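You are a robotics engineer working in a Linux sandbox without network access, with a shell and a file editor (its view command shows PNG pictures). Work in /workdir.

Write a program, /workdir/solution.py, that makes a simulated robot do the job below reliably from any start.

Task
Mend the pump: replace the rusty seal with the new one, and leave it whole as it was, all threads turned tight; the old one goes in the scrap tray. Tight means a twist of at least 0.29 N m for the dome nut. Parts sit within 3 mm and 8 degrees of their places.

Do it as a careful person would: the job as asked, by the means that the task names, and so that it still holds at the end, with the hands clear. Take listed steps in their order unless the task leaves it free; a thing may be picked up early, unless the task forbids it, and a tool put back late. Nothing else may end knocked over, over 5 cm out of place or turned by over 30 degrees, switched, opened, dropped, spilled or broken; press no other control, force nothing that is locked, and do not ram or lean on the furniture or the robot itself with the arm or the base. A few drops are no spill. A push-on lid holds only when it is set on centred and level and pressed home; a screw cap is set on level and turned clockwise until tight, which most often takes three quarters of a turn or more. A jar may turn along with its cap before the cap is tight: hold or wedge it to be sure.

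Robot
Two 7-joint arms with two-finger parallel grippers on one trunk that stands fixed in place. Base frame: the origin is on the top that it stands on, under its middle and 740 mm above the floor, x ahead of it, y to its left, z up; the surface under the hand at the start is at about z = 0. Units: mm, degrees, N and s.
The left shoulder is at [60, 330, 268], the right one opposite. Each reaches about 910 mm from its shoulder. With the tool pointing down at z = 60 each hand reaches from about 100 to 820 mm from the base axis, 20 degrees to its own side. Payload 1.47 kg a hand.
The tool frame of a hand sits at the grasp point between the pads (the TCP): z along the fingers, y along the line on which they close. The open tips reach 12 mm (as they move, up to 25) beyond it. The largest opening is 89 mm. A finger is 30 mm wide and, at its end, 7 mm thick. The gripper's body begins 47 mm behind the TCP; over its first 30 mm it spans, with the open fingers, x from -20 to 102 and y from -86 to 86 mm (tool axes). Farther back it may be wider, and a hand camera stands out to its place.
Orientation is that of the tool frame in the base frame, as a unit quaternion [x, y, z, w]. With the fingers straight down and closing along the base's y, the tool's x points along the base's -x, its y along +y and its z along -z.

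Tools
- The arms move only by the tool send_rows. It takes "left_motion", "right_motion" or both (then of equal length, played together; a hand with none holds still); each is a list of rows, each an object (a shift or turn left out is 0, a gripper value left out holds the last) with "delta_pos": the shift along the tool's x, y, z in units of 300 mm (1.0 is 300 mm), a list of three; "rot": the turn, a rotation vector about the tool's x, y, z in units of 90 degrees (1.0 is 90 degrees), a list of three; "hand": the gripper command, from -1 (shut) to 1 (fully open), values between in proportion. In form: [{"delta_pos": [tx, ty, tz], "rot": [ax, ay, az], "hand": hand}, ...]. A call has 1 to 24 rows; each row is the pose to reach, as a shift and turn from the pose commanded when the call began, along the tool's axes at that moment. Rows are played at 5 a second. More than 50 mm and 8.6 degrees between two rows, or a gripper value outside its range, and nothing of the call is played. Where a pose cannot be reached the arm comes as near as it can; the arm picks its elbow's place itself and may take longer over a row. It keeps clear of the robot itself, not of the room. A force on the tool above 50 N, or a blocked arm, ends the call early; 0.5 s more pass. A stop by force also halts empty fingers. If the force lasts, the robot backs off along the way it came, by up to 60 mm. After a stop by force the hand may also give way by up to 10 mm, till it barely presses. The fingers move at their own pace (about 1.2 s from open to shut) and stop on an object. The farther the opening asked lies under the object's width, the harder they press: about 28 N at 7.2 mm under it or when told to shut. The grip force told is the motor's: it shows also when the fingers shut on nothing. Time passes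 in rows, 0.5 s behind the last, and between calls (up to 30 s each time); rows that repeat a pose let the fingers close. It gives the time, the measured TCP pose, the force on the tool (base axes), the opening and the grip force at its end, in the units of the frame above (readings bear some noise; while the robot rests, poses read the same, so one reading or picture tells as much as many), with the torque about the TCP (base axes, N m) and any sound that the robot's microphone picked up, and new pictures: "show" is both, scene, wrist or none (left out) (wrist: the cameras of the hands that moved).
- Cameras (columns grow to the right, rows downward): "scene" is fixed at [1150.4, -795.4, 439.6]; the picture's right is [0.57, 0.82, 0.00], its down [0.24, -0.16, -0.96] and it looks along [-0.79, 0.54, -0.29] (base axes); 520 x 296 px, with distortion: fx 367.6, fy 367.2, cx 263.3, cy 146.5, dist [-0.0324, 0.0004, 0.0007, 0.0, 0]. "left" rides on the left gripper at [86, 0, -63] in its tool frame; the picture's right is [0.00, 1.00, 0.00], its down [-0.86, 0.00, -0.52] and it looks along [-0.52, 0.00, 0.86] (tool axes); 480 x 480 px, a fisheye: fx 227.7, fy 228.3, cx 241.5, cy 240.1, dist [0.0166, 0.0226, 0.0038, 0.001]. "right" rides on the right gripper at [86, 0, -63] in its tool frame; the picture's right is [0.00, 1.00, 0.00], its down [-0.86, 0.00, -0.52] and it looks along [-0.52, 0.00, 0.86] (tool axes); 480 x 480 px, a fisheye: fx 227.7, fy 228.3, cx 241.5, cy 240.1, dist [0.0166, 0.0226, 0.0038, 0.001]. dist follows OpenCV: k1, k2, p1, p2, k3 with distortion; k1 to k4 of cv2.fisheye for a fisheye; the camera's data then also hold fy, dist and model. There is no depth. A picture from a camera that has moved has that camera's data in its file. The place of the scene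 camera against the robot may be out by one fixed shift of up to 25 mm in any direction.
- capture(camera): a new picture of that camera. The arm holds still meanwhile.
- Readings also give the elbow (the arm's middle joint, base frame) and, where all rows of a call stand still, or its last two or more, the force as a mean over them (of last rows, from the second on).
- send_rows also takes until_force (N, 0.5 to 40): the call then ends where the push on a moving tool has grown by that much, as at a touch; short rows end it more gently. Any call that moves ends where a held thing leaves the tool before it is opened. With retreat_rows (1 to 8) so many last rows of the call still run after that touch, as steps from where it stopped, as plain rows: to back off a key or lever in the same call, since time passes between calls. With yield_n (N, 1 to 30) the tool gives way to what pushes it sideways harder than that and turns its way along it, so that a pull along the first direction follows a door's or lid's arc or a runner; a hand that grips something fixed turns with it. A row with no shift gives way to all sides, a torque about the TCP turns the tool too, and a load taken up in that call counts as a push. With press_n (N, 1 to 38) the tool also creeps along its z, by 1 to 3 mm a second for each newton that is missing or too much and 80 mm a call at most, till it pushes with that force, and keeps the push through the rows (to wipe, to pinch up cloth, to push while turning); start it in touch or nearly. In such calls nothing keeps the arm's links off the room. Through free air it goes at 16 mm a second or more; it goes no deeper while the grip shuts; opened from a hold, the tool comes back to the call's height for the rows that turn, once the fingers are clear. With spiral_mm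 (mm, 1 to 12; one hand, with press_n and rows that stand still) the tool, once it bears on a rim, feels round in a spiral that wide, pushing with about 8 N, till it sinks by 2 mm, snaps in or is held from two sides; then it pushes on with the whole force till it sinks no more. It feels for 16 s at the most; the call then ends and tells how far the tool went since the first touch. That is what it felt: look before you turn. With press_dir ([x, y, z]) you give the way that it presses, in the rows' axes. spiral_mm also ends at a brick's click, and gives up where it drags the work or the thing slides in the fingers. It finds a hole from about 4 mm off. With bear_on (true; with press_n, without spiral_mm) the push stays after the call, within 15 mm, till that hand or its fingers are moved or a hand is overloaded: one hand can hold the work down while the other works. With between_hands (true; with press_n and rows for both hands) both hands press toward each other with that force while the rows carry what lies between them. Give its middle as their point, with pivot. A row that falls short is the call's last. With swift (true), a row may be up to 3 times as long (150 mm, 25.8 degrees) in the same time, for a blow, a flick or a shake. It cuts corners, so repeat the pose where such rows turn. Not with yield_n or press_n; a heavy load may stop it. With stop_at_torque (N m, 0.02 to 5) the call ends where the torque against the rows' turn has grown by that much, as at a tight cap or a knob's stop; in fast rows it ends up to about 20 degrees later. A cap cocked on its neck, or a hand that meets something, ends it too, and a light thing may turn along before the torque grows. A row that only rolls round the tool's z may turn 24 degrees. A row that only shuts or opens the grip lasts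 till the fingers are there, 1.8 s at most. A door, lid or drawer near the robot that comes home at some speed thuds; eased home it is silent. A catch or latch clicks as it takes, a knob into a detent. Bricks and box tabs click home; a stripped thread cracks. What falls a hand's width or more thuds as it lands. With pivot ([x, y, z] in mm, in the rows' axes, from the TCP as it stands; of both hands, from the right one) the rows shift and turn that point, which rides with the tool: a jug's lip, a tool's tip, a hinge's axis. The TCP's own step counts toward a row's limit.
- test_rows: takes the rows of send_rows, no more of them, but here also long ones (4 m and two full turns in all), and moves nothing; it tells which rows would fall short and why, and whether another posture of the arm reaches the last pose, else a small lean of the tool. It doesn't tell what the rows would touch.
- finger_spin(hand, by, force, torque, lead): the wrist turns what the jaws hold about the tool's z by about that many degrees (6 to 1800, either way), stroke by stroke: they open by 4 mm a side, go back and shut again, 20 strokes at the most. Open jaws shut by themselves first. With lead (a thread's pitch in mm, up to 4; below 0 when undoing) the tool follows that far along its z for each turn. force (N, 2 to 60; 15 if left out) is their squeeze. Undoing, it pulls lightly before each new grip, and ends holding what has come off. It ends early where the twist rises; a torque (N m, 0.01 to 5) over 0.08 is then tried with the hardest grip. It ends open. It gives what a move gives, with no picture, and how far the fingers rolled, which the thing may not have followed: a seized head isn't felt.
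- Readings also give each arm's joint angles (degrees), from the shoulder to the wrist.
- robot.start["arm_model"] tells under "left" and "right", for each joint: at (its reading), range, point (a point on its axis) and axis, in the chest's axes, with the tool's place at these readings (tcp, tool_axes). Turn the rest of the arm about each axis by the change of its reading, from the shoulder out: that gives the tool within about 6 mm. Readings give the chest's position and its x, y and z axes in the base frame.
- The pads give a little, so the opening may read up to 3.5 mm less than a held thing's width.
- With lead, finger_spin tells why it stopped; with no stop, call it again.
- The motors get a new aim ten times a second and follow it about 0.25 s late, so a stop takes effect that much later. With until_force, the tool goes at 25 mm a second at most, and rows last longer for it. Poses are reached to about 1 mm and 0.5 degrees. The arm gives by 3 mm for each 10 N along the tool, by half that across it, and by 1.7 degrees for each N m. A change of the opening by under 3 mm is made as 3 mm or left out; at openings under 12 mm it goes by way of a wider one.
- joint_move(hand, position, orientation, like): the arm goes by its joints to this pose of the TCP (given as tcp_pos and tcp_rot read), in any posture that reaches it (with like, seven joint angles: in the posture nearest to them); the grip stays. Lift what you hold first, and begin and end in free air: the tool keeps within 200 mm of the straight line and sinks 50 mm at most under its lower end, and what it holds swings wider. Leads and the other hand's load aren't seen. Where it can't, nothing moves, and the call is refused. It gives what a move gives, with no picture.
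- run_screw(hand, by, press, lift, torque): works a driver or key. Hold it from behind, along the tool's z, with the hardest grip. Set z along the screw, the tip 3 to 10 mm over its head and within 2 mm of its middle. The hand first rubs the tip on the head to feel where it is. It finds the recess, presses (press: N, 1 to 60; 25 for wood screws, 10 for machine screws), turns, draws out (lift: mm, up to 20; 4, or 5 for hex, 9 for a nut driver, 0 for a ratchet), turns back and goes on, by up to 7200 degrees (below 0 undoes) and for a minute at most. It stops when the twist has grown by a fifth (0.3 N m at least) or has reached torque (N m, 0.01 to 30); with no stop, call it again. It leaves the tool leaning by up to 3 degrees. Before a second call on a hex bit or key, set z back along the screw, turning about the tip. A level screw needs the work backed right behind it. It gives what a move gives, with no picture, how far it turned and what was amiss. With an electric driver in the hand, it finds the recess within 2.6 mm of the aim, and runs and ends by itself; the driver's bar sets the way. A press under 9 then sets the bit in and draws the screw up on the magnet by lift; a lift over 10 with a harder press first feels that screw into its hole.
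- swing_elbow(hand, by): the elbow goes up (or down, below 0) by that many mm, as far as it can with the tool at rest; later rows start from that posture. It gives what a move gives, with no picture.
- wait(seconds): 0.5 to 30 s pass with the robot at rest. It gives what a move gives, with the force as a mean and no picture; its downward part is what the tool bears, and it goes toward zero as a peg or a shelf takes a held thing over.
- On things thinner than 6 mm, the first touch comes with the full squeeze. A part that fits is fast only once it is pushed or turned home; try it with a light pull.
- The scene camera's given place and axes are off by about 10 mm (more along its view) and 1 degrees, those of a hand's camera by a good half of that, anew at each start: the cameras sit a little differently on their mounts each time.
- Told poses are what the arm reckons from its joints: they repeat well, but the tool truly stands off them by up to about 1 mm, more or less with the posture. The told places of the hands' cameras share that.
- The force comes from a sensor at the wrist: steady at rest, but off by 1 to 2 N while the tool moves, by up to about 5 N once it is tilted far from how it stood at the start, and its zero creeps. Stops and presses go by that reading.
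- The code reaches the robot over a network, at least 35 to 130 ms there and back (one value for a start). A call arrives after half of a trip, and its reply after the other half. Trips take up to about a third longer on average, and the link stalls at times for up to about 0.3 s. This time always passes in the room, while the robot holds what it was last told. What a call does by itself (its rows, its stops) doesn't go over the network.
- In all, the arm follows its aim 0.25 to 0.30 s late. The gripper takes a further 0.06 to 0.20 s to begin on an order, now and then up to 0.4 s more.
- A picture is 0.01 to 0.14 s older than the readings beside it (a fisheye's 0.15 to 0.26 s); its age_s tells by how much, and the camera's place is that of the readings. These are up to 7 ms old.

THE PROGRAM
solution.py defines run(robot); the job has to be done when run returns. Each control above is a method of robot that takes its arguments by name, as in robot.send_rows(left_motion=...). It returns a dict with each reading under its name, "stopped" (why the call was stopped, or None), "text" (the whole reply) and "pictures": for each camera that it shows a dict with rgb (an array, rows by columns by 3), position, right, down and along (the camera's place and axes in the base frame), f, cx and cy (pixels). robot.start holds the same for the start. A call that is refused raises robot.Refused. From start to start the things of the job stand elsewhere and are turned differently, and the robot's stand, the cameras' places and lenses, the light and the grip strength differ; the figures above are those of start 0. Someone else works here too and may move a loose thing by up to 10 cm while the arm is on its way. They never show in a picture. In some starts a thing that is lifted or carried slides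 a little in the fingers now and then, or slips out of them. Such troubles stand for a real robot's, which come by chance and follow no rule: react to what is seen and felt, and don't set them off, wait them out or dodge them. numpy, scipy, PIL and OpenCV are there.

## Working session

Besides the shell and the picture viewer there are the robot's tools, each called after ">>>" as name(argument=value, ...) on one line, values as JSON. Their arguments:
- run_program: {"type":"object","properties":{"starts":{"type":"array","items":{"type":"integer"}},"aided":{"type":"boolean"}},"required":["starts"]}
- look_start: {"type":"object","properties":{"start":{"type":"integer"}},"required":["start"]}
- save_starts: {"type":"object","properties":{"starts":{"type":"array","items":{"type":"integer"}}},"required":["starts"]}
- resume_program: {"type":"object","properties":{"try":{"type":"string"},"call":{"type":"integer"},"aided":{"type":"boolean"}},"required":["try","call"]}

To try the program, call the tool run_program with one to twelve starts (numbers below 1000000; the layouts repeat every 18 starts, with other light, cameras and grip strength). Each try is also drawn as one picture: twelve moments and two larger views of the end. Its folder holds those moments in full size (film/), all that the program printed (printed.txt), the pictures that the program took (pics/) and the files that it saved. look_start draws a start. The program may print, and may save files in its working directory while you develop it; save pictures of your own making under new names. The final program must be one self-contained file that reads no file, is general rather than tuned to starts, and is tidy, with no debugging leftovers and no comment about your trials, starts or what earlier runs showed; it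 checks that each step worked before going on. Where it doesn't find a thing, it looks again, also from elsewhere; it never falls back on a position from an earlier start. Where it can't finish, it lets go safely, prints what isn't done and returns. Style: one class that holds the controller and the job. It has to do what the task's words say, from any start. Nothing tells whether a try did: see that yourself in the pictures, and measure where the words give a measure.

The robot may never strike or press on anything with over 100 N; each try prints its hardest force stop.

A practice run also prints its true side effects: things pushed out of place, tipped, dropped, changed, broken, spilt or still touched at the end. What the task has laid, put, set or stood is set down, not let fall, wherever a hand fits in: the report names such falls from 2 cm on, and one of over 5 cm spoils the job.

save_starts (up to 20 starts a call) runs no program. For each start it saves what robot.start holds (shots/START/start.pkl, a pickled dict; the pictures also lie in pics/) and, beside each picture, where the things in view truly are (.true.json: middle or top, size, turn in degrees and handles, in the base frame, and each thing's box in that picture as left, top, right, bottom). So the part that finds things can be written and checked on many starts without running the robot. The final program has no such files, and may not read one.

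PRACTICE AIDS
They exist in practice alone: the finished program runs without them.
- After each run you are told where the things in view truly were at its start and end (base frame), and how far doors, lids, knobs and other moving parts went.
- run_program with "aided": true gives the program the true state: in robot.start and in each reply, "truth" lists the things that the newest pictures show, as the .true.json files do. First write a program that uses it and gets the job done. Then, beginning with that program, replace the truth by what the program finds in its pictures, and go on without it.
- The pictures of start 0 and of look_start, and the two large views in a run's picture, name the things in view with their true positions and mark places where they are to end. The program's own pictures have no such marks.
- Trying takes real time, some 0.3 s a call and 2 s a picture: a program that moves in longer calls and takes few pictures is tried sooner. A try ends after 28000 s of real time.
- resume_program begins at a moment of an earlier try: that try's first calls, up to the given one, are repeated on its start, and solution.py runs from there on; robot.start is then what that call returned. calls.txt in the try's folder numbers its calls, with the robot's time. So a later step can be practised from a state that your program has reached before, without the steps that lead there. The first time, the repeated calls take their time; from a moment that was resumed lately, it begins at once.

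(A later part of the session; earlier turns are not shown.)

```bash
cd /workdir && ls && wc -l src/*.py && cat build.sh && cat src/a_head.py src/b_vision.py
```

```text
__pycache__
build.sh
core.py
dev
geo.py
mont.py
old
ov0a.png
ov0b.png
ov1a.png
ov1b.png
ov2a.png
ov2b.png
pics
runs
shots
solution.py
src
start0
tmp.png
tr.sh
  139 src/a_head.py
  176 src/b_vision.py
  237 src/c_motion.py
  345 src/d_eyes.py
  417 src/e_job.py
 1314 total
#!/bin/bash
# build.sh [dev files...]
cd /workdir; cat src/a_head.py src/b_vision.py src/c_motion.py src/d_eyes.py src/e_job.py > core.py; cat core.py "$@" > solution.py; python3 -m py_compile solution.py
"""Replaces the shaft seal of a coolant pump.

The dome nut and the impeller come off and are parked on the bench, the rusty
seal goes into the scrap tray, and the new seal, the impeller and the nut go on.
Things are found with the hand cameras, which are first calibrated on the pump;
whatever fits closely is done by feel. Units: mm, degrees, N and N m.
"""
from collections import namedtuple
from contextlib import suppress

import cv2
import numpy as np
from scipy.optimize import least_squares
from scipy.spatial.transform import Rotation

# how a surface shows against the bench: its (tint, light) where it faces sideways, and where it faces up
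STEEL, BRASS = ((0.35, -0.1), (1.0, 0.9)), ((0.15, -0.8), (1.0, 0.4))
BLUE, RUST = ((1.0, -0.1), (1.0, 0.9)), ((1.0, -0.7), (1.0, -0.4))
CARBON, HOLE = ((0.0, -0.9), (0.0, -0.3)), ((0.8, -0.9), (0.8, -0.9))
EYE = ((0.3, -0.9), (0.3, -0.9))

# width: across its flats; facet: angle from flat to flat; seat: height of its underside on
# the pump; bite: height of the fingertips over its underside as they draw it off;
# opening: of the jaws on the way to it; tilts: the ways it can lie;
# outline: (radius, height, surface up to there) from the middle of its underside round to its top
Part = namedtuple("Part", "name width height weight facet seat bite opening tilts outline")
NUT = Part("dome nut", 17.0, 20.0, 0.3, 60.0, 142.0, 1.5, 42.0, (0, 90, 110, 180),
           ((5.5, 0, HOLE), (8.5, 0, STEEL), (8.5, 11, STEEL), (8, 11, STEEL),
            (7.8, 14, STEEL), (6, 17.6, STEEL), (3.2, 19.5, STEEL), (0, 20, STEEL)))
IMPELLER = Part("impeller", 56.0, 18.0, 1.7, 30.0, 124.0, -2.5, 80.0, (0, 25, 90, 155, 180),
                ((5.5, 0, EYE), (29.2, 0, BRASS), (29.2, 14.3, BRASS), (15.5, 18, BRASS),
                 (9.5, 18, EYE), (6, 18, BRASS), (0, 18, EYE)))
OLD_SEAL, NEW_SEAL = (Part(name, 33.0, 18.0, 0.3, 22.5, 106.0, 0.7, 56.0, (0, 30, 90, 150, 180),
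                           ((7, 0, HOLE), (17, 0, CARBON), (17, 4.5, CARBON), (17, 18, body),
                            (6.5, 18, body), (0, 18, HOLE)))
                      for name, body in (("rusty seal", RUST), ("new seal", BLUE)))

PLATE_TOP, BOLT_TOP, FLANGE_TOP, KEY_TOP, STUD_TOP = 10.0, 14.0, 97.4, 141.0, 152.0
BOLT_RADIUS, HOLE_RADIUS = 87.9, 50.7
BOARD_TOP, TRAY_FLOOR, TRAY_RIM, CLUTTER_TOP = 12.0, 4.0, 28.0, 32.0
PITCH = 1.5
TIGHT, FIRM = 0.29, 0.4     # the least twist that the nut must hold, and the one aimed at
ABSENT = -3.5               # a part's top is felt lower than this only if it is not on the shaft
ATTEMPTS = 14

WIDE_OPEN = 89.0
FINGER_HALF = 15.0
REACH = 700.0
BACK_LEAN = -25.0
SHOULDER = {"left": np.array([60.0, 330.0]), "right": np.array([60.0, -330.0])}
REST = {"left": np.array([330.0, 330.0, 380.0]), "right": np.array([480.0, -440.0, 380.0])}
LOOKOUTS = (((400.0, -80.0), 0.0), ((580.0, -420.0), 0.0), ((570.0, -520.0), 75.0))  # place, turn of the hand
WORKSPACE = np.array([420.0, -260.0, 0.0])
CELL, FINE = 2.0, 0.5
WOOD_HUE = 0.54
UP = np.array([0.0, 0.0, 1.0])

# colour: logarithm of the white-balanced picture, NaN where it shows the hand itself
View = namedtuple("View", "picture origin axes colour")
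Box = namedtuple("Box", "middle size yaw")
Grasp = namedtuple("Grasp", "place yaw lean cost")


class Setback(Exception):
    """A step did not work out; it may be tried again."""


# -------------------------------------------------------------------- geometry

def at(xy, z):
    return np.array([xy[0], xy[1], z], float)


def heading(vector):
    return np.degrees(np.arctan2(vector[1], vector[0]))


def direction(angle):
    return np.stack([np.cos(np.radians(angle)), np.sin(np.radians(angle))], -1)


def distance(points, xy):
    return np.linalg.norm(points[..., :2] - xy[:2], axis=-1)


def wrap(angle, period=360.0):
    return (angle + period / 2) % period - period / 2


def grid(centre, half, step):
    """A level square of points around centre."""
    span = np.arange(-half, half + step / 2, step)
    return centre + np.stack(np.broadcast_arrays(span[:, None], span[None, :], 0.0), -1)


def toward(origin, points, z):
    """Where the lines from origin through the points cross the height z."""
    return origin + (points - origin) * (z - origin[2]) / (points[..., 2:] - origin[2])


def bow(start, goal, pivot):
    """Points from start to goal that swing round the pivot and come no nearer to it than these do."""
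    radius, angle, z = np.linspace(*([distance(end, pivot), heading(end[:2] - pivot), end[2]]
                                     for end in (start, goal)), 200).T
    return np.c_[pivot + radius[:, None] * direction(angle), z]


def tool_axes(yaw, lean=0.0):
    """Fingers down, closing along the base's y turned by yaw; lean lifts the camera's side."""
    return Rotation.from_euler("ZY", [yaw, 180.0 + lean], degrees=True).as_matrix()


def tip_reach(opening):
    """How far the fingertips stand beyond the TCP."""
    return np.sqrt(55.0 ** 2 - (opening / 2 - 9.0) ** 2) - 30.0


def tips_at(xy, floor, lean):
    """The point between the fingertips when their lower corners are on the floor."""
    return at(xy, floor + FINGER_HALF * abs(np.sin(np.radians(lean))))


def resting_height(part, tilt):
    """How high the part's middle is over what it lies on."""
    cosine, sine = direction(tilt)
    return max(radius * sine - (z - part.height / 2) * cosine for radius, z, _ in part.outline)


def hand_shape(part):
    """Points on the hand, open for this part, in the tool's axes from between the fingertips."""
    fingers = [(x, side * y, -back) for back in (0, 20, 40) for x in (-FINGER_HALF, 0, FINGER_HALF)
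               for side in (-1, 1) for y in (part.width / 2 + 4, part.opening / 2 + 8 + 0.4 * back)]
    body = [(x, y, -47 - tip_reach(part.opening))
            for x in np.linspace(-20, 102, 6) for y in np.linspace(-86, 86, 7)]
    wrist = [(*radius * direction(angle), -back) for angle in range(0, 360, 30)
             for back, radius in ((100, 48), (140, 48), (180, 48), (225, 80), (270, 120))]
    return np.array(fingers + body + wrist)


# -------------------------------------------------------------------- pictures

def make_view(picture, mount=np.zeros(6), white=np.zeros(3)):
    """Mount corrects the camera's pose: a shift and a turn in its own axes."""
    rows, columns = np.indices(picture["rgb"].shape[:2])
    right, down = (columns - picture["cx"]) / picture["f"], (rows - picture["cy"]) / picture["fy"]
    angle = np.hypot(right, down)
    right, down, along = right * np.sinc(angle / np.pi), down * np.sinc(angle / np.pi), np.cos(angle)
    to_tips = 75 / np.maximum(0.86 * along - 0.52 * down, 1e-3)
    x, y = 86 - to_tips * (0.86 * down + 0.52 * along), to_tips * right
    colour = (np.log(picture["rgb"] + 3.0) - white).astype(np.float32)
    colour[(angle > 1.15) | (x < -50) | ((x < 30) & (abs(y) > 32))] = np.nan
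    return remount(View(picture, None, None, colour), mount)


def remount(view, mount):
    axes = np.array([view.picture[name] for name in ("right", "down", "along")], float)
    return view._replace(origin=view.picture["position"] + mount[:3] @ axes,
                         axes=Rotation.from_rotvec(mount[3:], degrees=True).as_matrix() @ axes)


def project(view, points):
    lens = view.picture
    x, y, z = np.moveaxis((points - view.origin) @ view.axes.T, -1, 0)
    off = np.maximum(np.hypot(x, y), 1e-6)
    angle = np.arctan2(off, z)
    scale = angle * np.polyval([*lens["dist"][::-1], 1.0], angle ** 2) / off
    return np.stack([lens["f"] * x * scale + lens["cx"], lens["fy"] * y * scale + lens["cy"]], -1)


def sample(view, points):
    """The colours at a grid of points."""
    pixels = project(view, points).astype(np.float32)
    return cv2.remap(view.colour, pixels[..., 0], pixels[..., 1], cv2.INTER_LINEAR, borderValue=(np.nan,) * 3)


def warmth(colour):
    return colour[..., 0] - colour[..., 2]


def hue(colour):
    """Of a warm colour: 0 is red, 1 is yellow."""
    red, green, blue = np.moveaxis(np.exp(colour), -1, 0)
    return (green - blue) / np.maximum(red - blue, 1.0)


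def ramp(value, nought, one):
    return np.clip((value - nought) / (one - nought), 0, 1)


def blur(layer, sigma):
    return cv2.GaussianBlur(np.float32(layer), (0, 0), sigma)


def ring(inner, outer, step=CELL):
    radius = distance(grid(np.zeros(3), step * np.ceil(outer / step), step), np.zeros(2))
    return np.uint8((radius >= inner) & (radius <= outer))


def mean_over(layer, kernel):
    return cv2.filter2D(np.float32(layer), -1, np.float32(kernel / kernel.sum()))


def depth_inside(mask):
    return CELL * cv2.distanceTransform(np.uint8(mask), cv2.DIST_L2, 5)


def without_slivers(mask, radius):
    return cv2.morphologyEx(np.uint8(mask), cv2.MORPH_OPEN, ring(0, radius)) > 0


def closed(mask, radius):
    return cv2.morphologyEx(np.uint8(mask), cv2.MORPH_CLOSE, ring(0, radius)) > 0


def mean_seen(layers):
    return np.ma.filled(np.ma.masked_invalid(layers).mean(0), np.nan)


def median_seen(layers):
    return np.ma.filled(np.ma.median(np.ma.masked_invalid(layers), axis=0), np.nan)


def peak(score):
    return np.unravel_index(np.argmax(score), score.shape)


def likeness(part, colour):
    """From 0 to 1, how well the colours go with the part: steel, brass, rust or blue."""
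    warm = warmth(colour)
    if part is NUT:
        return ramp(abs(warm), 0.27, 0.13)
    if part is IMPELLER:
        return ramp((hue(colour) - WOOD_HUE) * np.maximum(1 - np.exp(-warm), 0), 0.025, 0.055)
    if part is OLD_SEAL:
        return ramp(warm, 0.5, 0.7) * ramp(abs(hue(colour) - 0.34), 0.14, 0.08)
    return ramp(warm, -0.15, -0.45)


def carbon(colour):
    """From 0 to 1, how well the colours go with the dark grey underside of a seal."""
    red = colour[..., 0]
    return ramp(median_seen(red.ravel()) - red - warmth(colour), 0.05, 0.35)


def changed(colour, before):
    """From 0 to 1, how far the colours lie outside what was near there before."""
    step = np.nan_to_num(colour - before)
    exposure = np.median(step[step != 0]) if step.any() else 0.0
    before = np.nan_to_num(before, nan=0.0) + np.float32(exposure)
    near = ring(0, CELL)
    excess = np.maximum(colour - cv2.dilate(before, near), cv2.erode(before, near) - colour)
    return ramp(excess.max(-1), 0.04, 0.14)


def flange_score(view, points, step):
    """High where the points lie on the middle of the pump's blue flange."""
    blue = np.clip(np.nan_to_num(-warmth(sample(view, points)), nan=-1.0), -0.1, 0.5)
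    inside, band, outside = (mean_over(blue, ring(*radii, step)) for radii in ((36, 44), (46.5, 55), (57, 65)))
    return band - (inside + outside) / 2


def find_mark(view, point, size, window):
    """The pixel and the contrast of a light round mark near point (a dark one: size below 0)."""
    points = grid(point, window + 10, 0.25)
    grey = np.nan_to_num(sample(view, points).mean(-1))
    score = np.sign(size) * (blur(grey, 2.4 * abs(size)) - blur(grey, 4.8 * abs(size)))
    best = peak(np.where(distance(points, point) < window, score, -np.inf))
    return project(view, points[best]), score[best]


def shows_eye(views, centre):
    """Whether a level impeller has the dark ring round its hub uppermost."""
    face = grid(centre + 8 * UP, 25, 1.0)
    radius, light = distance(face, centre), mean_seen([sample(view, face)[..., 1] for view in views])
    return median_seen(light[abs(radius - 12.5) < 2]) < median_seen(light[abs(radius - 21.5) < 3.5]) - 0.35


def edges(layers):
    return blur(layers, 1) - blur(layers, 4)


def appearance(part, colour):
    """Two layers in which a part stands out: how well the colour goes with it, and the light."""
    if part is NUT:
        layers = np.dstack([-abs(warmth(colour)), colour.min(-1) / 2])
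    else:
        layers = np.dstack([likeness(part, colour), colour[..., 2 if part is NEW_SEAL else 1] / 2])
    seen = np.isfinite(layers)
    filled = blur(np.nan_to_num(layers), 8) / np.maximum(blur(seen, 8), 1e-6)
    return edges(np.where(seen, layers, filled)) * seen


def render(part, centre, axes, origin, level):
    """The same two layers as they should be, on a fine grid at this level round the part's middle."""
    angles = np.arange(0, 361, 15)
    flats = direction(angles) / np.cos(np.radians(wrap(angles, part.facet)))[:, None]
    rings = np.array([np.c_[radius * (flats if part is NUT and 2 * radius == part.width else direction(angles)),
                            np.full(len(angles), z - part.height / 2)] for radius, z, *_ in ((0, 0), *part.outline)])
    quads = np.stack([rings[:-1, :-1], rings[:-1, 1:], rings[1:, 1:], rings[1:, :-1]], 2).reshape(-1, 4, 3)
    quads = centre + quads @ axes.T
    normals = np.cross(quads[:, 2] - quads[:, 0], quads[:, 3] - quads[:, 1])
    facing_up = (normals[:, 2:] / np.linalg.norm(normals, axis=1, keepdims=True)).clip(0)
    side, top = np.repeat([surface for *_, surface in part.outline], len(angles) - 1, axis=0).swapaxes(0, 1)
    shades = side + (top - side) * facing_up ** [1, 2]
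    half = int((0.7 * part.width + 14) / FINE)
    offsets = toward(origin, quads, level) - toward(origin, centre, level)
    corners = np.int32(16 * (half + offsets[..., 1::-1] / FINE))
    layers = np.zeros((2 * half + 1, 2 * half + 1, 2), np.float32)
    sight = origin - quads.mean(1)
    for k in np.argsort(-np.linalg.norm(sight, axis=1)):
        if normals[k] @ sight[k] > 0:
            cv2.fillConvexPoly(layers, corners[k], shades[k].tolist(), shift=4)
    return edges(layers)
```

```bash
cd /workdir && cat src/c_motion.py
```

```text
class PumpRepair:
    def __init__(self, robot):
        self.robot = robot
        self.now = robot.start
        self.hand = "left"
        self.aim = {}               # for each hand: commanded position, axes, yaw and lean
        self.lean = 0.0
        self.holding = None
        self.upright_lean = 0.0     # the lean at which what is held stands upright
        self.camera = {}            # for each hand: mount and white point
        self.axis = None
        self.pump_yaw = None        # heading of the terminal box
        self.first_survey = None
        self.bench = grid(WORKSPACE, 510, CELL)
        self.relief = None          # heights of what stands on the bench
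        self.headroom = None        # heights at which the hand clears the leaflet
        self.tray = None
        self.lies_at = {}
        self.as_found = {}          # for each seat: how proud its part stood before it was touched
        self.misses = []            # places and yaws of grasps that failed
        self.doubts = []            # places where a part seemed to be and was not
        for hand in SHOULDER:
            self.resync(hand)

    # ---------------------------------------------------------------- moving

    def reading(self, name):
        return np.array(self.now[f"{self.hand}_{name}"], float)

    @property
    def pos(self):
        return self.reading("tcp_pos")

    @property
    def width(self):
        return float(self.reading("gripper_width"))

    @property
    def twist(self):
        return float(self.reading("ft_torque")[2])

    @property
    def yaw(self):
        return self.aim[self.hand][2]

    def resync(self, hand=None):
        """Takes the measured pose for the commanded one."""
        hand = hand or self.hand
        pos = np.array(self.now[f"{hand}_tcp_pos"], float)
        axes = Rotation.from_quat(self.now[f"{hand}_tcp_rot"]).as_matrix()
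        roll = self.now[f"{hand}_joint angles"][6] * (1 if hand == "right" else -1)
        near = heading(pos[:2] - SHOULDER[hand]) + 180 - roll
        yaw = near + wrap(heading(axes[:, 1]) - 90 - near)
        lean = np.degrees(np.arcsin(np.clip(axes[2, 0], -1, 1)))
        self.aim[hand] = (pos, axes, yaw, lean)

    def row(self, pos, yaw, lean, opening=None):
        origin, frame = self.aim[self.hand][:2]
        row = {"delta_pos": (frame.T @ (pos - origin) / 300).tolist(),
               "rot": (Rotation.from_matrix(frame.T @ tool_axes(yaw, lean)).as_rotvec(degrees=True) / 90).tolist()}
        if opening is not None:
            row["hand"] = float(np.clip(2 * opening / WIDE_OPEN - 1, -1, 1))
        return row

    def reachable(self, tips, yaw, lean):
        """Whether the arm can bring the fingertips down to this place from above."""
        start, pos = self.aim[self.hand][0], tips - 24 * tool_axes(yaw, lean)[:, 2]
        above = pos + 80 * UP
        path = [((start + above) / 2, (self.yaw + yaw) / 2, 0), (above, yaw, 0), (above, yaw, lean), (pos, yaw, lean)]
        verdict = self.robot.test_rows(**{f"{self.hand}_motion": [self.row(*pose) for pose in path]})
        return "would fall short" not in verdict["text"]

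    def play(self, path, opening=None, **guard):
        """Takes the hand through (position, yaw, lean) rows; True if a guard stopped it."""
        while path:
            rows = []
            while path and len(rows) < 24 and (not rows or abs(path[0][1] - self.yaw) < 165):
                pos, yaw, lean = path.pop(0)
                rows.append(self.row(pos, yaw, lean, opening))
            self.now = self.robot.send_rows(**{f"{self.hand}_motion": rows}, **guard)
            self.aim[self.hand] = (pos, tool_axes(yaw, lean), yaw, lean)
            stopped = self.now["stopped"]
            if stopped or "out of reach" in self.now["text"]:
                self.resync()
            if not stopped:
                continue
            if "left the tool" in stopped and not self.holding:
                # empty fingers that spring apart under a push read like a lost grip
                return True
            if "left the tool" in stopped:
                self.lies_at[self.holding], self.holding = self.pos[:2], None
            if "asked" not in stopped:
                raise Setback(stopped)
            return True
        return False

    def move(self, pos=None, yaw=None, lean=None, speed=120.0, turn=7.5, settle=0, opening=None, **guard):
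        """A straight move; above creeping speed it starts and ends softly."""
        pos0, _, yaw0, lean0 = self.aim[self.hand]
        pos = pos0 if pos is None else np.asarray(pos, float)
        yaw = yaw0 if yaw is None else yaw
        lean = self.lean = self.lean if lean is None else lean
        length = np.linalg.norm(pos - pos0)
        soft = speed > 25 and length > 10
        count = max(length / (speed / 5), np.hypot(yaw - yaw0, lean - lean0) / turn)
        count = max(np.ceil(count * (np.pi / 2 if soft else 1)), 1)
        share = np.arange(1, count + 1) / count
        if soft:
            share = (1 - np.cos(np.pi * share)) / 2
        path = [(pos0 + s * (pos - pos0), yaw0 + s * (yaw - yaw0), lean0 + s * (lean - lean0)) for s in share]
        return self.play(path + path[-1:] * settle, opening, **guard)

    def shift(self, step, **options):
        return self.move(self.aim[self.hand][0] + step, **options)

    def home_in(self, pos):
        """Brings the hand, in free air, as close to a position as the arm allows."""
        for _ in range(4):
            self.move(pos, speed=50, settle=1)
            miss = pos - self.pos
            if np.hypot(*miss[:2]) < 0.4 and abs(miss[2]) < 0.7:
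                return
            self.resync()
        if np.linalg.norm(miss) > 4:
            raise Setback("the arm fell short")

    def safe_height(self, points):
        """The TCP height at which the hand and its load pass over everything."""
        if self.axis is None:
            return 330.0
        height = np.interp(distance(points, self.axis), [90, 140, 200, 240], [200, 150, 125, 80])
        return height if self.headroom is None else np.maximum(height, self.height_at(points, self.headroom))

    def mind_posture(self):
        """Swings the elbow back over the arm once it has strayed sideways, toward the wall or the bench.

        An arm that has wound itself up further than that goes back to its first posture by its joints."""
        if abs(self.reading("joint angles")[2]) > 30:
            self.now = self.robot.swing_elbow(hand=self.hand, by=200)
            self.resync()
        if abs(self.reading("joint angles")[2]) > 75 and not self.holding:
            self.move(at(self.pos, max(self.pos[2], 330)))
            place = REST[self.hand]
            turn = Rotation.from_matrix(tool_axes(self.easy_yaw(place))).as_quat()
            with suppress(self.robot.Refused):
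                self.now = self.robot.joint_move(hand=self.hand, position=place.tolist(), orientation=turn.tolist(),
                                                 like=list(self.robot.start[f"{self.hand}_joint angles"]))
            self.resync()

    def travel(self, xy, yaw=None, z=0.0, opening=None):
        """Rises, crosses the bench as low as is safe, and ends above xy; False if it falls short."""
        speed = 110.0 if self.holding else 220.0
        self.resync()
        if self.lean:
            away = -tool_axes(self.yaw, self.lean)[:, 2] if self.lean < 0 else UP
            self.shift(70 * away, speed=speed / 2)
        if self.lean or self.safe_height(self.pos) > self.pos[2] + 3:
            self.move(at(self.pos, max(self.pos[2], self.safe_height(self.pos))), lean=0.0, speed=speed / 2)
        self.mind_posture()
        goal = at(xy, max(z, self.safe_height(xy)))
        yaw0, yaw = self.yaw, self.yaw if yaw is None else yaw
        line = bow(self.aim[self.hand][0], goal, SHOULDER[self.hand])
        line[:, 2] = np.maximum(line[:, 2], self.safe_height(line))
        arc = np.r_[0, np.cumsum(np.linalg.norm(np.diff(line, axis=0), axis=1) + 1e-6)]
        count = np.ceil(np.pi / 2 * max(arc[-1] / (speed / 5), abs(yaw - yaw0) / 7.5, 0.5))
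        share = (1 - np.cos(np.pi * np.arange(1, count + 1) / count)) / 2
        self.play([(np.array([np.interp(s * arc[-1], arc, line[:, k]) for k in range(3)]),
                    yaw0 + s * (yaw - yaw0), 0.0) for s in share], opening)
        return np.linalg.norm(self.pos - goal) < 8 and abs(wrap(self.measured_yaw() - yaw)) < 5

    def measured_yaw(self):
        return heading(Rotation.from_quat(self.reading("tcp_rot")).as_matrix()[:, 1]) - 90

    def rest(self):
        place = REST[self.hand]
        self.travel(place[:2], self.easy_yaw(place[:2]), place[2])

    def use(self, hand):
        """Hands the work to this arm; the other one moves out of its way."""
        if hand != self.hand:
            self.rest()
            self.hand = hand

    def middle_yaw(self, xy):
        """The yaw at which the wrist is in the middle of its range."""
        return heading(xy[:2] - SHOULDER[self.hand]) + 180.0

    def easy_yaw(self, xy, like=None, period=180.0):
        """A yaw that suits the wrist and keeps the elbow off the wall; with like, one of that kind."""
        best = self.middle_yaw(xy) - (50.0 if self.hand == "right" else 0.0)
        return best if like is None else best + wrap(like - best, period)

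    def jaws(self, opening):
        """Moves the fingers and returns the opening that they come to."""
        self.holding = None
        self.shift(0.0, opening=opening, settle=1)
        for _ in range(3):
            if abs(self.width - opening) < 2 or (opening == 0 and self.reading("gripper_force") > 15):
                break
            self.shift(0.0, settle=2)
        return self.width

    def load(self):
        """The downward force on the hand at rest."""
        self.shift(0.0, settle=4)
        return -self.reading("force")[2]

    def touch(self, lowest, force=4.0):
        """Lowers the hand till it meets something, twice over; False if it gets down to lowest."""
        xy, last = self.aim[self.hand][0][:2], np.inf
        while self.move(at(xy, lowest), speed=10 if last < np.inf else 20, until_force=force):
            if last - self.pos[2] < 0.6:
                return True
            last = self.pos[2]
        return False

    def give(self, rise=0.0, yaw=None):
        """One small step in contact, giving way to what pushes the hand sideways."""
        self.shift(at(0.12 * self.reading("force"), rise), yaw=yaw, speed=25, settle=1)
        return self.reading("force")

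    def relax(self):
        """Takes all strain off a hand that holds or touches something fixed."""
        for _ in range(10):
            force = self.reading("force")
            if np.linalg.norm(force) < 2.2 and abs(self.twist) < 0.12:
                return
            self.give(np.clip(0.3 * force[2], -6, 6), self.yaw + np.clip(1.5 * self.twist, -2, 2))

    def push(self, force, lowest=0.0):
        """Presses down in small steps till this force moves the hand no further."""
        for _ in range(50):
            before, felt = self.pos[2], self.reading("force")[2]
            felt = self.give(-np.clip(0.4 * (force + 1.0 - felt), 0.0, 2.0))[2]
            if self.pos[2] < lowest or (felt > force and before - self.pos[2] < 0.15):
                return
```

```bash
cd /workdir && cat src/d_eyes.py
```

```text
    # ---------------------------------------------------------------- looking

    def look_from(self, xy, yaw, z=0.0):
        shoulder = SHOULDER[self.hand]
        xy = shoulder + (xy - shoulder) * min(REACH / distance(xy, shoulder), 1)
        self.travel(xy, yaw, z, opening=None if self.holding else WIDE_OPEN)
        self.shift(0.0, settle=1)
        picture = self.robot.capture(camera=self.hand)["pictures"][self.hand]
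        return make_view(picture, *self.camera.get(self.hand, ()))

    def look_round_pump(self):
        middle = self.middle_yaw(self.axis)
        return [self.look_from(self.axis, middle + turn, z)
                for turn, z in ((135, 230), (45, 280), (-45, 230), (-135, 280))]

    def look_over_bench(self):
        return [self.look_from(np.array(xy), self.easy_yaw(np.array(xy)) + turn, 330) for xy, turn in LOOKOUTS]

    def find_pump(self, views):
        """Roughly where the pump's axis is, or None."""
        points = self.bench + FLANGE_TOP * UP
        scores = [cv2.dilate(flange_score(view, points, CELL), ring(0, 12)) for view in views]
        score = blur(np.sort(scores, axis=0)[-2], 3)
        return points[peak(score)][:2] if score.max() > 0.08 else None

    def pump_height(self, points, axis=None):
        """The height of the whole pump at these points."""
        offset = points[..., :2] - (self.axis if axis is None else axis)
        radius = np.linalg.norm(offset, axis=-1)
        out, side = offset @ direction(self.pump_yaw), abs(offset @ direction(self.pump_yaw + 90))
        return np.select([radius < 11, radius < 29, radius < 56, (out > 0) & (out < 70) & (side < 25),
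                          np.maximum(abs(out), side) < 76], [162.0, 142.0, 101.0, 78.0, PLATE_TOP], 0.0)

    def hidden(self, view, points, axis=None):
        """Whether the pump stands between the camera and these points, which are of one height."""
        return np.any([self.pump_height(toward(view.origin, points, z), axis) > z
                       for z in (45, 77, 100, 124, 141, 160) if z > points[..., 2].max() + 5], axis=0)

    def colours(self, view, points):
        """What the view shows of these points; NaN where they are hidden or seen too flat."""
        colour = sample(view, points)
        colour[self.hidden(view, points) | (distance(points, view.origin) > 1.7 * view.origin[2])] = np.nan
        return colour

    def calibrate(self):
        """Fits the camera's mount and the pump's pose to the flange's holes and the plate's bolts."""
        self.camera.pop(self.hand, None)
        views = self.look_round_pump()
        points = grid(at(self.axis, FLANGE_TOP), 100, 1.0)
        near = distance(points, self.axis) < 35
        middles = [points[peak(np.where(near, flange_score(view, points, 1.0), -np.inf))][:2] for view in views]
        if self.pump_yaw is None:
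            self.pump_yaw = self.find_pump_yaw(views, middles)
        marks = []
        for view, middle in zip(views, middles):
            for corner in range(45, 360, 90):
                for radius, z, size, window in ((HOLE_RADIUS, FLANGE_TOP, -2.5, 4), (BOLT_RADIUS, BOLT_TOP, 5, 10)):
                    point = at(middle + radius * direction(self.pump_yaw + corner), z)
                    pixel, contrast = find_mark(view, point, size, window)
                    if contrast > 0.08 and not self.hidden(view, point, middle):
                        marks.append((view, corner, radius, z, pixel))

        def errors(guess):
            mount, axis, yaw = guess[:6], guess[6:8], guess[8]
            pixels = [project(remount(view, mount), at(axis + radius * direction(yaw + corner), z)) - pixel
                      for view, corner, radius, z, pixel in marks]
            return np.r_[np.ravel(pixels), mount / [20, 20, 20, 2, 2, 2]]

        fit = least_squares(errors, np.r_[np.zeros(6), np.mean(middles, 0), self.pump_yaw],
                            loss="soft_l1", f_scale=0.5)
        if np.sum(np.hypot(*fit.fun[:-6].reshape(-1, 2).T) < 1.2) < 10:
            raise Setback("the pump's bolts and holes are not to be made out")
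        if self.first_survey is None:
            self.axis, self.pump_yaw = fit.x[6:8], fit.x[8]
        views = [remount(view, fit.x[:6]) for view in views]
        self.camera[self.hand] = fit.x[:6], self.white_point(views)
        return [make_view(view.picture, *self.camera[self.hand]) for view in views]

    def find_pump_yaw(self, views, middles):
        """The flange's holes lie on the plate's diagonals, the blue terminal box between two of them."""
        def around(radius, z, angles):
            return np.array([sample(view, np.c_[middle + radius * direction(angles), np.full(len(angles), z)][None])[0]
                             for view, middle in zip(views, middles)])

        grey = np.nan_to_num(around(HOLE_RADIUS, FLANGE_TOP, np.arange(-10, 370)).mean(-1))
        dips = (np.minimum(grey[:, 4:-16], grey[:, 16:-4]) - grey[:, 10:-10]).clip(0, 0.5)
        sides = np.argmax(dips.reshape(-1, 90).sum(0)) + np.arange(45, 360, 90)
        return float(sides[np.argmin(np.nan_to_num(warmth(around(63, 78, sides))).sum(0))] % 360)

    def white_point(self, views):
        """From the pump's white disc, trimmed so that the bench has its usual hue."""
        def typical(inner, outer, z):
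            points = grid(at(self.axis, z), outer, CELL)
            within = ring(inner, outer) > 0
            return median_seen(np.vstack([self.colours(view, points)[within] for view in views]))

        white = typical(34, 42, 100)
        white -= white.mean()
        red, green, blue = np.exp(typical(110, 160, 0) - white)
        return white + [0, np.log(green / (blue + WOOD_HUE * (red - blue))), 0]

    def get_bearings(self):
        """Finds the pump, calibrates the right camera on it and maps the bench."""
        self.axis = self.find_pump([make_view(self.robot.start["pictures"][hand]) for hand in SHOULDER])
        self.use("right")
        if self.axis is None or self.pump_yaw is not None:
            self.axis = self.pump_yaw = None
            self.axis = self.find_pump(self.look_over_bench() + [self.look_from(WORKSPACE[:2], self.yaw)])
        if self.axis is None:
            raise Setback("the pump is not in sight")
        views = self.calibrate() + self.look_over_bench()
        self.map_bench(views)
        seal = self.spot(NEW_SEAL, views)
        if seal is not None:
            self.lies_at[NEW_SEAL] = seal[:2]
            self.relief[(distance(self.bench, seal) < 38) & (self.relief == CLUTTER_TOP)] = 0
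        self.first_survey = views

    def map_bench(self, views):
        """Sorts the bench into bare wood, the spares board, the tray, the leaflet and other clutter."""
        layers = np.array([self.colours(view, self.bench) for view in views])
        colour, warm = mean_seen(layers), np.fmax.reduce(warmth(layers))
        light = colour[..., 1] - np.median(colour[warm > 0.4][:, 1])
        # what stands off the bench looks different from each side
        detail = [grey - blur(np.nan_to_num(grey), 5) / np.maximum(blur(np.isfinite(grey), 5), 0.01)
                  for grey in layers[..., 1]]
        raised = blur(np.nan_to_num(np.fmax.reduce(detail) - np.fmin.reduce(detail)), 2) > 0.35
        wood = (warm > 0.24) & (abs(hue(colour) - WOOD_HUE) < 0.15) & (light + warm > 0.1)
        clutter = without_slivers(~without_slivers(wood, 6) | raised, 6)
        white = closed(without_slivers((warm < 0.2) & (light > -0.3), 10), 60)
        pump = self.pump_height(self.bench)
        leaflet = np.minimum(2 * depth_inside(white), 270) * (pump == 0)
        self.headroom = np.maximum(cv2.dilate(leaflet, ring(0, 55)) + 30, cv2.dilate(leaflet, ring(0, 135)) - 30)
        relief = np.maximum(CLUTTER_TOP * clutter, leaflet)
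        relief[depth_inside(pump == 0) < 8] = 0
        board, self.tray = self.find_board(views), self.find_tray(views)
        if board is not None:
            relief[self.beyond(board) < 0] = BOARD_TOP
        if self.tray is not None:
            relief[self.beyond(self.tray) < -14] = TRAY_FLOOR
        for post, radius in ((np.zeros(2), 50), (SHOULDER["left"], 85), (SHOULDER["right"], 85)):
            relief[distance(self.bench, post) < radius] = 300
        self.relief = np.float32(np.where(pump > 0, pump, relief))

    def beyond(self, box):
        """How far each place on the bench lies outside a box."""
        offset = self.bench[..., :2] - box.middle
        return np.maximum(*(abs(offset @ direction(box.yaw + 90 * k)) - box.size[k] / 2 for k in (0, 1)))

    def find_box(self, mask, least, most):
        """The rectangle round the largest patch of the mask, if its area is as expected."""
        _, labels, stats, _ = cv2.connectedComponentsWithStats(np.uint8(mask))
        areas = stats[1:, cv2.CC_STAT_AREA] * CELL ** 2
        if not len(areas) or not least < areas.max() < most:
            return None
        middle, size, yaw = cv2.minAreaRect(np.float32(self.bench[labels == 1 + areas.argmax()][:, :2]))
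        return Box(np.array(middle), size, yaw)

    def find_board(self, views):
        colour = mean_seen([self.colours(view, self.bench + BOARD_TOP * UP) for view in views])
        pale = (warmth(colour) > 0.15) & (warmth(colour) < 0.55) & (hue(colour) > WOOD_HUE + 0.035)
        pale &= colour[..., 1] > np.median(colour[warmth(colour) > 0.35][:, 1])
        return self.find_box(without_slivers(blur(pale, 1.5) > 0.5, 14), 12000, 36000)

    def find_tray(self, views):
        colour = median_seen([self.colours(view, self.bench + TRAY_RIM * UP) for view in views])
        red = (warmth(colour) > 0.4) & (hue(colour) < 0.25)
        return self.find_box(closed(without_slivers(red, 4), 20), 6000, 26000)

    def off_bench(self):
        """Where the map shows more clutter in one piece than anything on the bench could make."""
        return without_slivers(self.relief == CLUTTER_TOP, 60)

    def ruled_out(self, points):
        """Where a part has been sought in vain too often."""
        places = np.reshape(self.doubts + [xy for xy, _ in self.misses], (-1, 2))
        return np.sum(np.linalg.norm(points[..., None, :2] - places, axis=-1) < 20, axis=-1) >= 4

    def spot(self, part, views, near=None, before=None):
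        """The middle of the best blob of the part's colour and size, or None.

        With before, views from the same poses, only what has changed since then counts."""
        radius = part.width / 2
        area = self.bench if near is None else grid(at(near, 0), 170, CELL)
        best, found = 0.22, None
        for level in (0, PLATE_TOP, FLANGE_TOP + 3) if before else (0, PLATE_TOP):
            points = area + (level + part.height / 2) * UP
            total, count = 0.0, 0.0
            for view, earlier in zip(views, before or views):
                colour = self.colours(view, points)
                like = likeness(part, colour)
                if part in (OLD_SEAL, NEW_SEAL):
                    like = np.maximum(like, 0.65 * carbon(colour))
                if before:
                    like = like * changed(colour, self.colours(earlier, points))
                share = mean_over(np.isfinite(like), ring(0, 0.9 * radius))
                like = np.nan_to_num(like)
                inside = mean_over(like, ring(0, 0.9 * radius)) / np.maximum(share, 0.5)
                beside = cv2.dilate(blur(like, 2), ring(radius + 16, radius + 19))
                total, count = total + (share > 0.5) * (inside - beside), count + (share > 0.5)
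            ground = self.pump_height(points)
            possible = ground > 90 if level > 90 else (ground < 90) & (self.height_at(points) < 60)
            possible &= ~self.ruled_out(points)
            if near is None:
                possible &= (depth_inside(self.off_bench()) < 20) & (points[..., 0] > 50)
            for other, xy in self.lies_at.items():
                possible &= (other is part) | (distance(points, xy) > other.width / 2)
            if part is NUT and not before:
                possible &= ground == 0
            score = blur(np.where(possible, total / (count + 0.7), 0), 1)
            if near is not None:
                score *= ramp(distance(points, near), 300, 30)
            if score.max() > best:
                best, found = score.max(), points[peak(score)]
        return found

    def fit_pose(self, part, views, rough):
        """Matches a model of the part, standing and lying; returns its middle and its own up, or None."""
        floors = [FLANGE_TOP + 3] if rough[2] > FLANGE_TOP else [0, PLATE_TOP]
        poses = [(floor + resting_height(part, tilt), Rotation.from_euler("ZY", (yaw, tilt), degrees=True).as_matrix())
                 for floor in floors for tilt in part.tilts
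                 for yaw in range(0, 360 if tilt % 180 else 60 if part is NUT else 10, 10)]
        centre = rough
        for reach in (22, 6):
            plane, around = grid(centre, part.width / 2 + reach + 35, FINE), grid(at(centre, 0), reach, FINE)
            seen = [appearance(part, self.colours(view, plane)) for view in views]
            bolts = np.min([distance(around, self.axis + BOLT_RADIUS * direction(self.pump_yaw + corner))
                            for corner in range(45, 360, 90)], axis=0) < 10
            fits = []
            for z, axes in poses:
                places = np.array([around + (z + rise) * UP for rise in (-2, 0, 2, 4)])
                score = np.where(bolts, -np.inf, 0.0)
                for view, layers in zip(views, seen):
                    model = render(part, at(centre, z), axes, view.origin, centre[2])
                    match = sum(cv2.filter2D(layers[..., k], -1, model[..., k] / np.linalg.norm(model[..., k]))
                                for k in (0, 1))
                    cells = np.rint((toward(view.origin, places, centre[2]) - plane[0, 0]) / FINE)
                    cells = cells.astype(int).clip(0, len(plane) - 1)
                    score = score + match[cells[..., 0], cells[..., 1]] / len(views)
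                fits.append((score.max(), places[peak(score)], axes[:, 2]))
            score, centre, up = max(fits, key=lambda fit: fit[0])
        if part is IMPELLER and abs(up[2]) > 0.95:
            up = UP if shows_eye(views, centre) else -UP
        return (centre, up) if score > 0.1 * part.width else None

    def close_up(self, part, xy):
        """Looks at a place from two sides, with the arm that suits it."""
        self.use("right" if distance(xy, SHOULDER["right"]) > 315 else "left")
        if self.hand not in self.camera:
            self.calibrate()
        yaw = self.grasps(part, at(xy, part.height / 2), UP, range(-100, 101, 10), (0.0, -15.0))[0].yaw
        return [self.look_from(xy, yaw + turn) for turn in (-45, 45)]

    def clues(self, part):
        """Yields places where the part seems to be, each with two close views of it."""
        xy = self.lies_at.pop(part, self.axis)
        if distance(xy, self.axis) > 100:
            views = self.close_up(part, xy)
            rough = self.spot(part, views, near=xy)
            if rough is not None:
                yield rough, views if distance(rough, xy) < 30 else self.close_up(part, rough[:2])
            if part is IMPELLER:
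                # on its rim it only mirrors the bench, and is known by its shape alone
                yield at(xy, part.width / 2), views
        self.use("right")
        survey = self.look_round_pump() + self.look_over_bench()
        for before in [self.first_survey] * 3 + [None] * 2:
            rough = self.spot(part, survey, before=before)
            if rough is not None:
                yield rough, self.close_up(part, rough[:2])

    def locate(self, part):
        """The part's middle and its own up."""
        for rough, views in self.clues(part):
            pose = self.fit_pose(part, views, rough)
            if pose is not None and not self.ruled_out(pose[0]):
                self.lies_at[part] = pose[0][:2]
                return pose
            self.doubts += [rough[:2]] * 4
        self.doubts, self.misses = [], []
        raise Setback(f"the {part.name} is not in sight")

    # ---------------------------------------------------------------- planning

    def height_at(self, points, layer=None):
        layer = self.relief if layer is None else layer
        cells = np.clip(np.rint((points[..., :2] - self.bench[0, 0, :2]) / CELL).astype(int), 0, len(layer) - 1)
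        return layer[cells[..., 0], cells[..., 1]]

    def surroundings(self, part):
        """The relief with the other loose parts on it."""
        relief = self.relief.copy()
        for other, xy in self.lies_at.items():
            if other is not part:
                relief[(distance(self.bench, xy) < other.width / 2 + 3) & (relief < CLUTTER_TOP)] = CLUTTER_TOP
        return relief

    def room(self, part):
        """For each place: how much more room there is than the right hand needs to turn about the part."""
        relief = self.surroundings(part)
        level = depth_inside(relief == 0) + depth_inside(relief == BOARD_TOP)
        return np.min([level - part.opening / 2 - 12, depth_inside(relief < 60) - 135,
                       REACH - distance(self.bench, SHOULDER["right"])], axis=0)

    def free_spot(self, part):
        """A roomy place on the bare bench, near the pump and well away from the bench's edge."""
        stretch = distance(self.bench, SHOULDER[self.hand])
        handy = (stretch < REACH - 50) & (self.relief == 0) & (distance(self.bench, SHOULDER["right"]) > 330)
        # an arm that leans its hand outward has to reach further, or its elbow goes to the wall
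        cramp = np.maximum(330 + 210 * np.sin(np.radians(self.upright_lean)) - stretch, 0)
        room = np.minimum(self.room(part), 60 - part.opening / 2)
        score = (np.minimum(5 * room - 40, 0.6 * room) + 0.3 * np.minimum(depth_inside(~self.off_bench()), 150)
                 - 0.04 * distance(self.bench, self.axis) - 0.08 * np.maximum(stretch - 560, 0) - 0.7 * cramp)
        return self.bench[peak(np.where(handy, score, -np.inf))][:2]

    def grasps(self, part, centre, up, turns, leans):
        """Places, yaws and leans for the hand; first those that keep it clearest of its surroundings."""
        relief = blur(cv2.dilate(self.surroundings(part), ring(0, 2)), 1.5)
        shape, floor = hand_shape(part), max(centre[2] - part.height / 2, 0)

        def cost(aside, yaw, lean):
            axes = tool_axes(yaw, lean)
            points = tips_at(centre[:2] + aside * direction(yaw), floor + 2, lean) + shape @ axes.T
            overlap = np.maximum(self.height_at(points, relief) - points[:, 2], 0).sum()
            wrist = centre - (330 if lean < 0 else 90) * axes[:, 2]
            stretch = max(distance(wrist, SHOULDER[self.hand]) - REACH, 0)
            cramp = max(300 - distance(centre - 270 * axes[:, 2], SHOULDER[self.hand]), 0)
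            shallow = (FINGER_HALF + np.sign(lean) * aside) * abs(np.sin(np.radians(lean)))
            askew = abs(np.sin(np.radians(2 * (yaw - heading(up))))) * (abs(up[2]) < 0.5)
            tried = sum(distance(xy, centre) < 20 and abs(wrap(yaw - failed, 180)) < 25 for xy, failed in self.misses)
            return (overlap + 5 * stretch + cramp + 60 * tried + 20 * askew + 3 * shallow + 30 * max(shallow - 7, 0)
                    + 0.3 * abs(aside) + 0.02 * abs(yaw - self.easy_yaw(centre)))

        ranked = sorted(min((cost(aside, yaw, lean), aside, yaw, lean) for aside in (0, -5, 5, -10, 10))
                        for yaw in self.middle_yaw(centre) + np.array(turns) for lean in leans)
        return [Grasp(centre + at(aside * direction(yaw), 0), yaw, lean, cost) for cost, aside, yaw, lean in ranked]

    def best_grasp(self, part, centre, up=UP, turns=range(-150, 151, 10), leans=(0.0, -8.0, -15.0, BACK_LEAN, 35.0)):
        """The best of the grasps that the arm can reach; the cost is infinite if there is none."""
        floor = max(centre[2] - part.height / 2, 0)
        grasps = self.grasps(part, centre, up, turns, leans)
        for grasp in grasps[:25]:
            if self.reachable(tips_at(grasp.place, floor, grasp.lean), grasp.yaw, grasp.lean):
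                return grasp
        return grasps[0]._replace(cost=np.inf)
```

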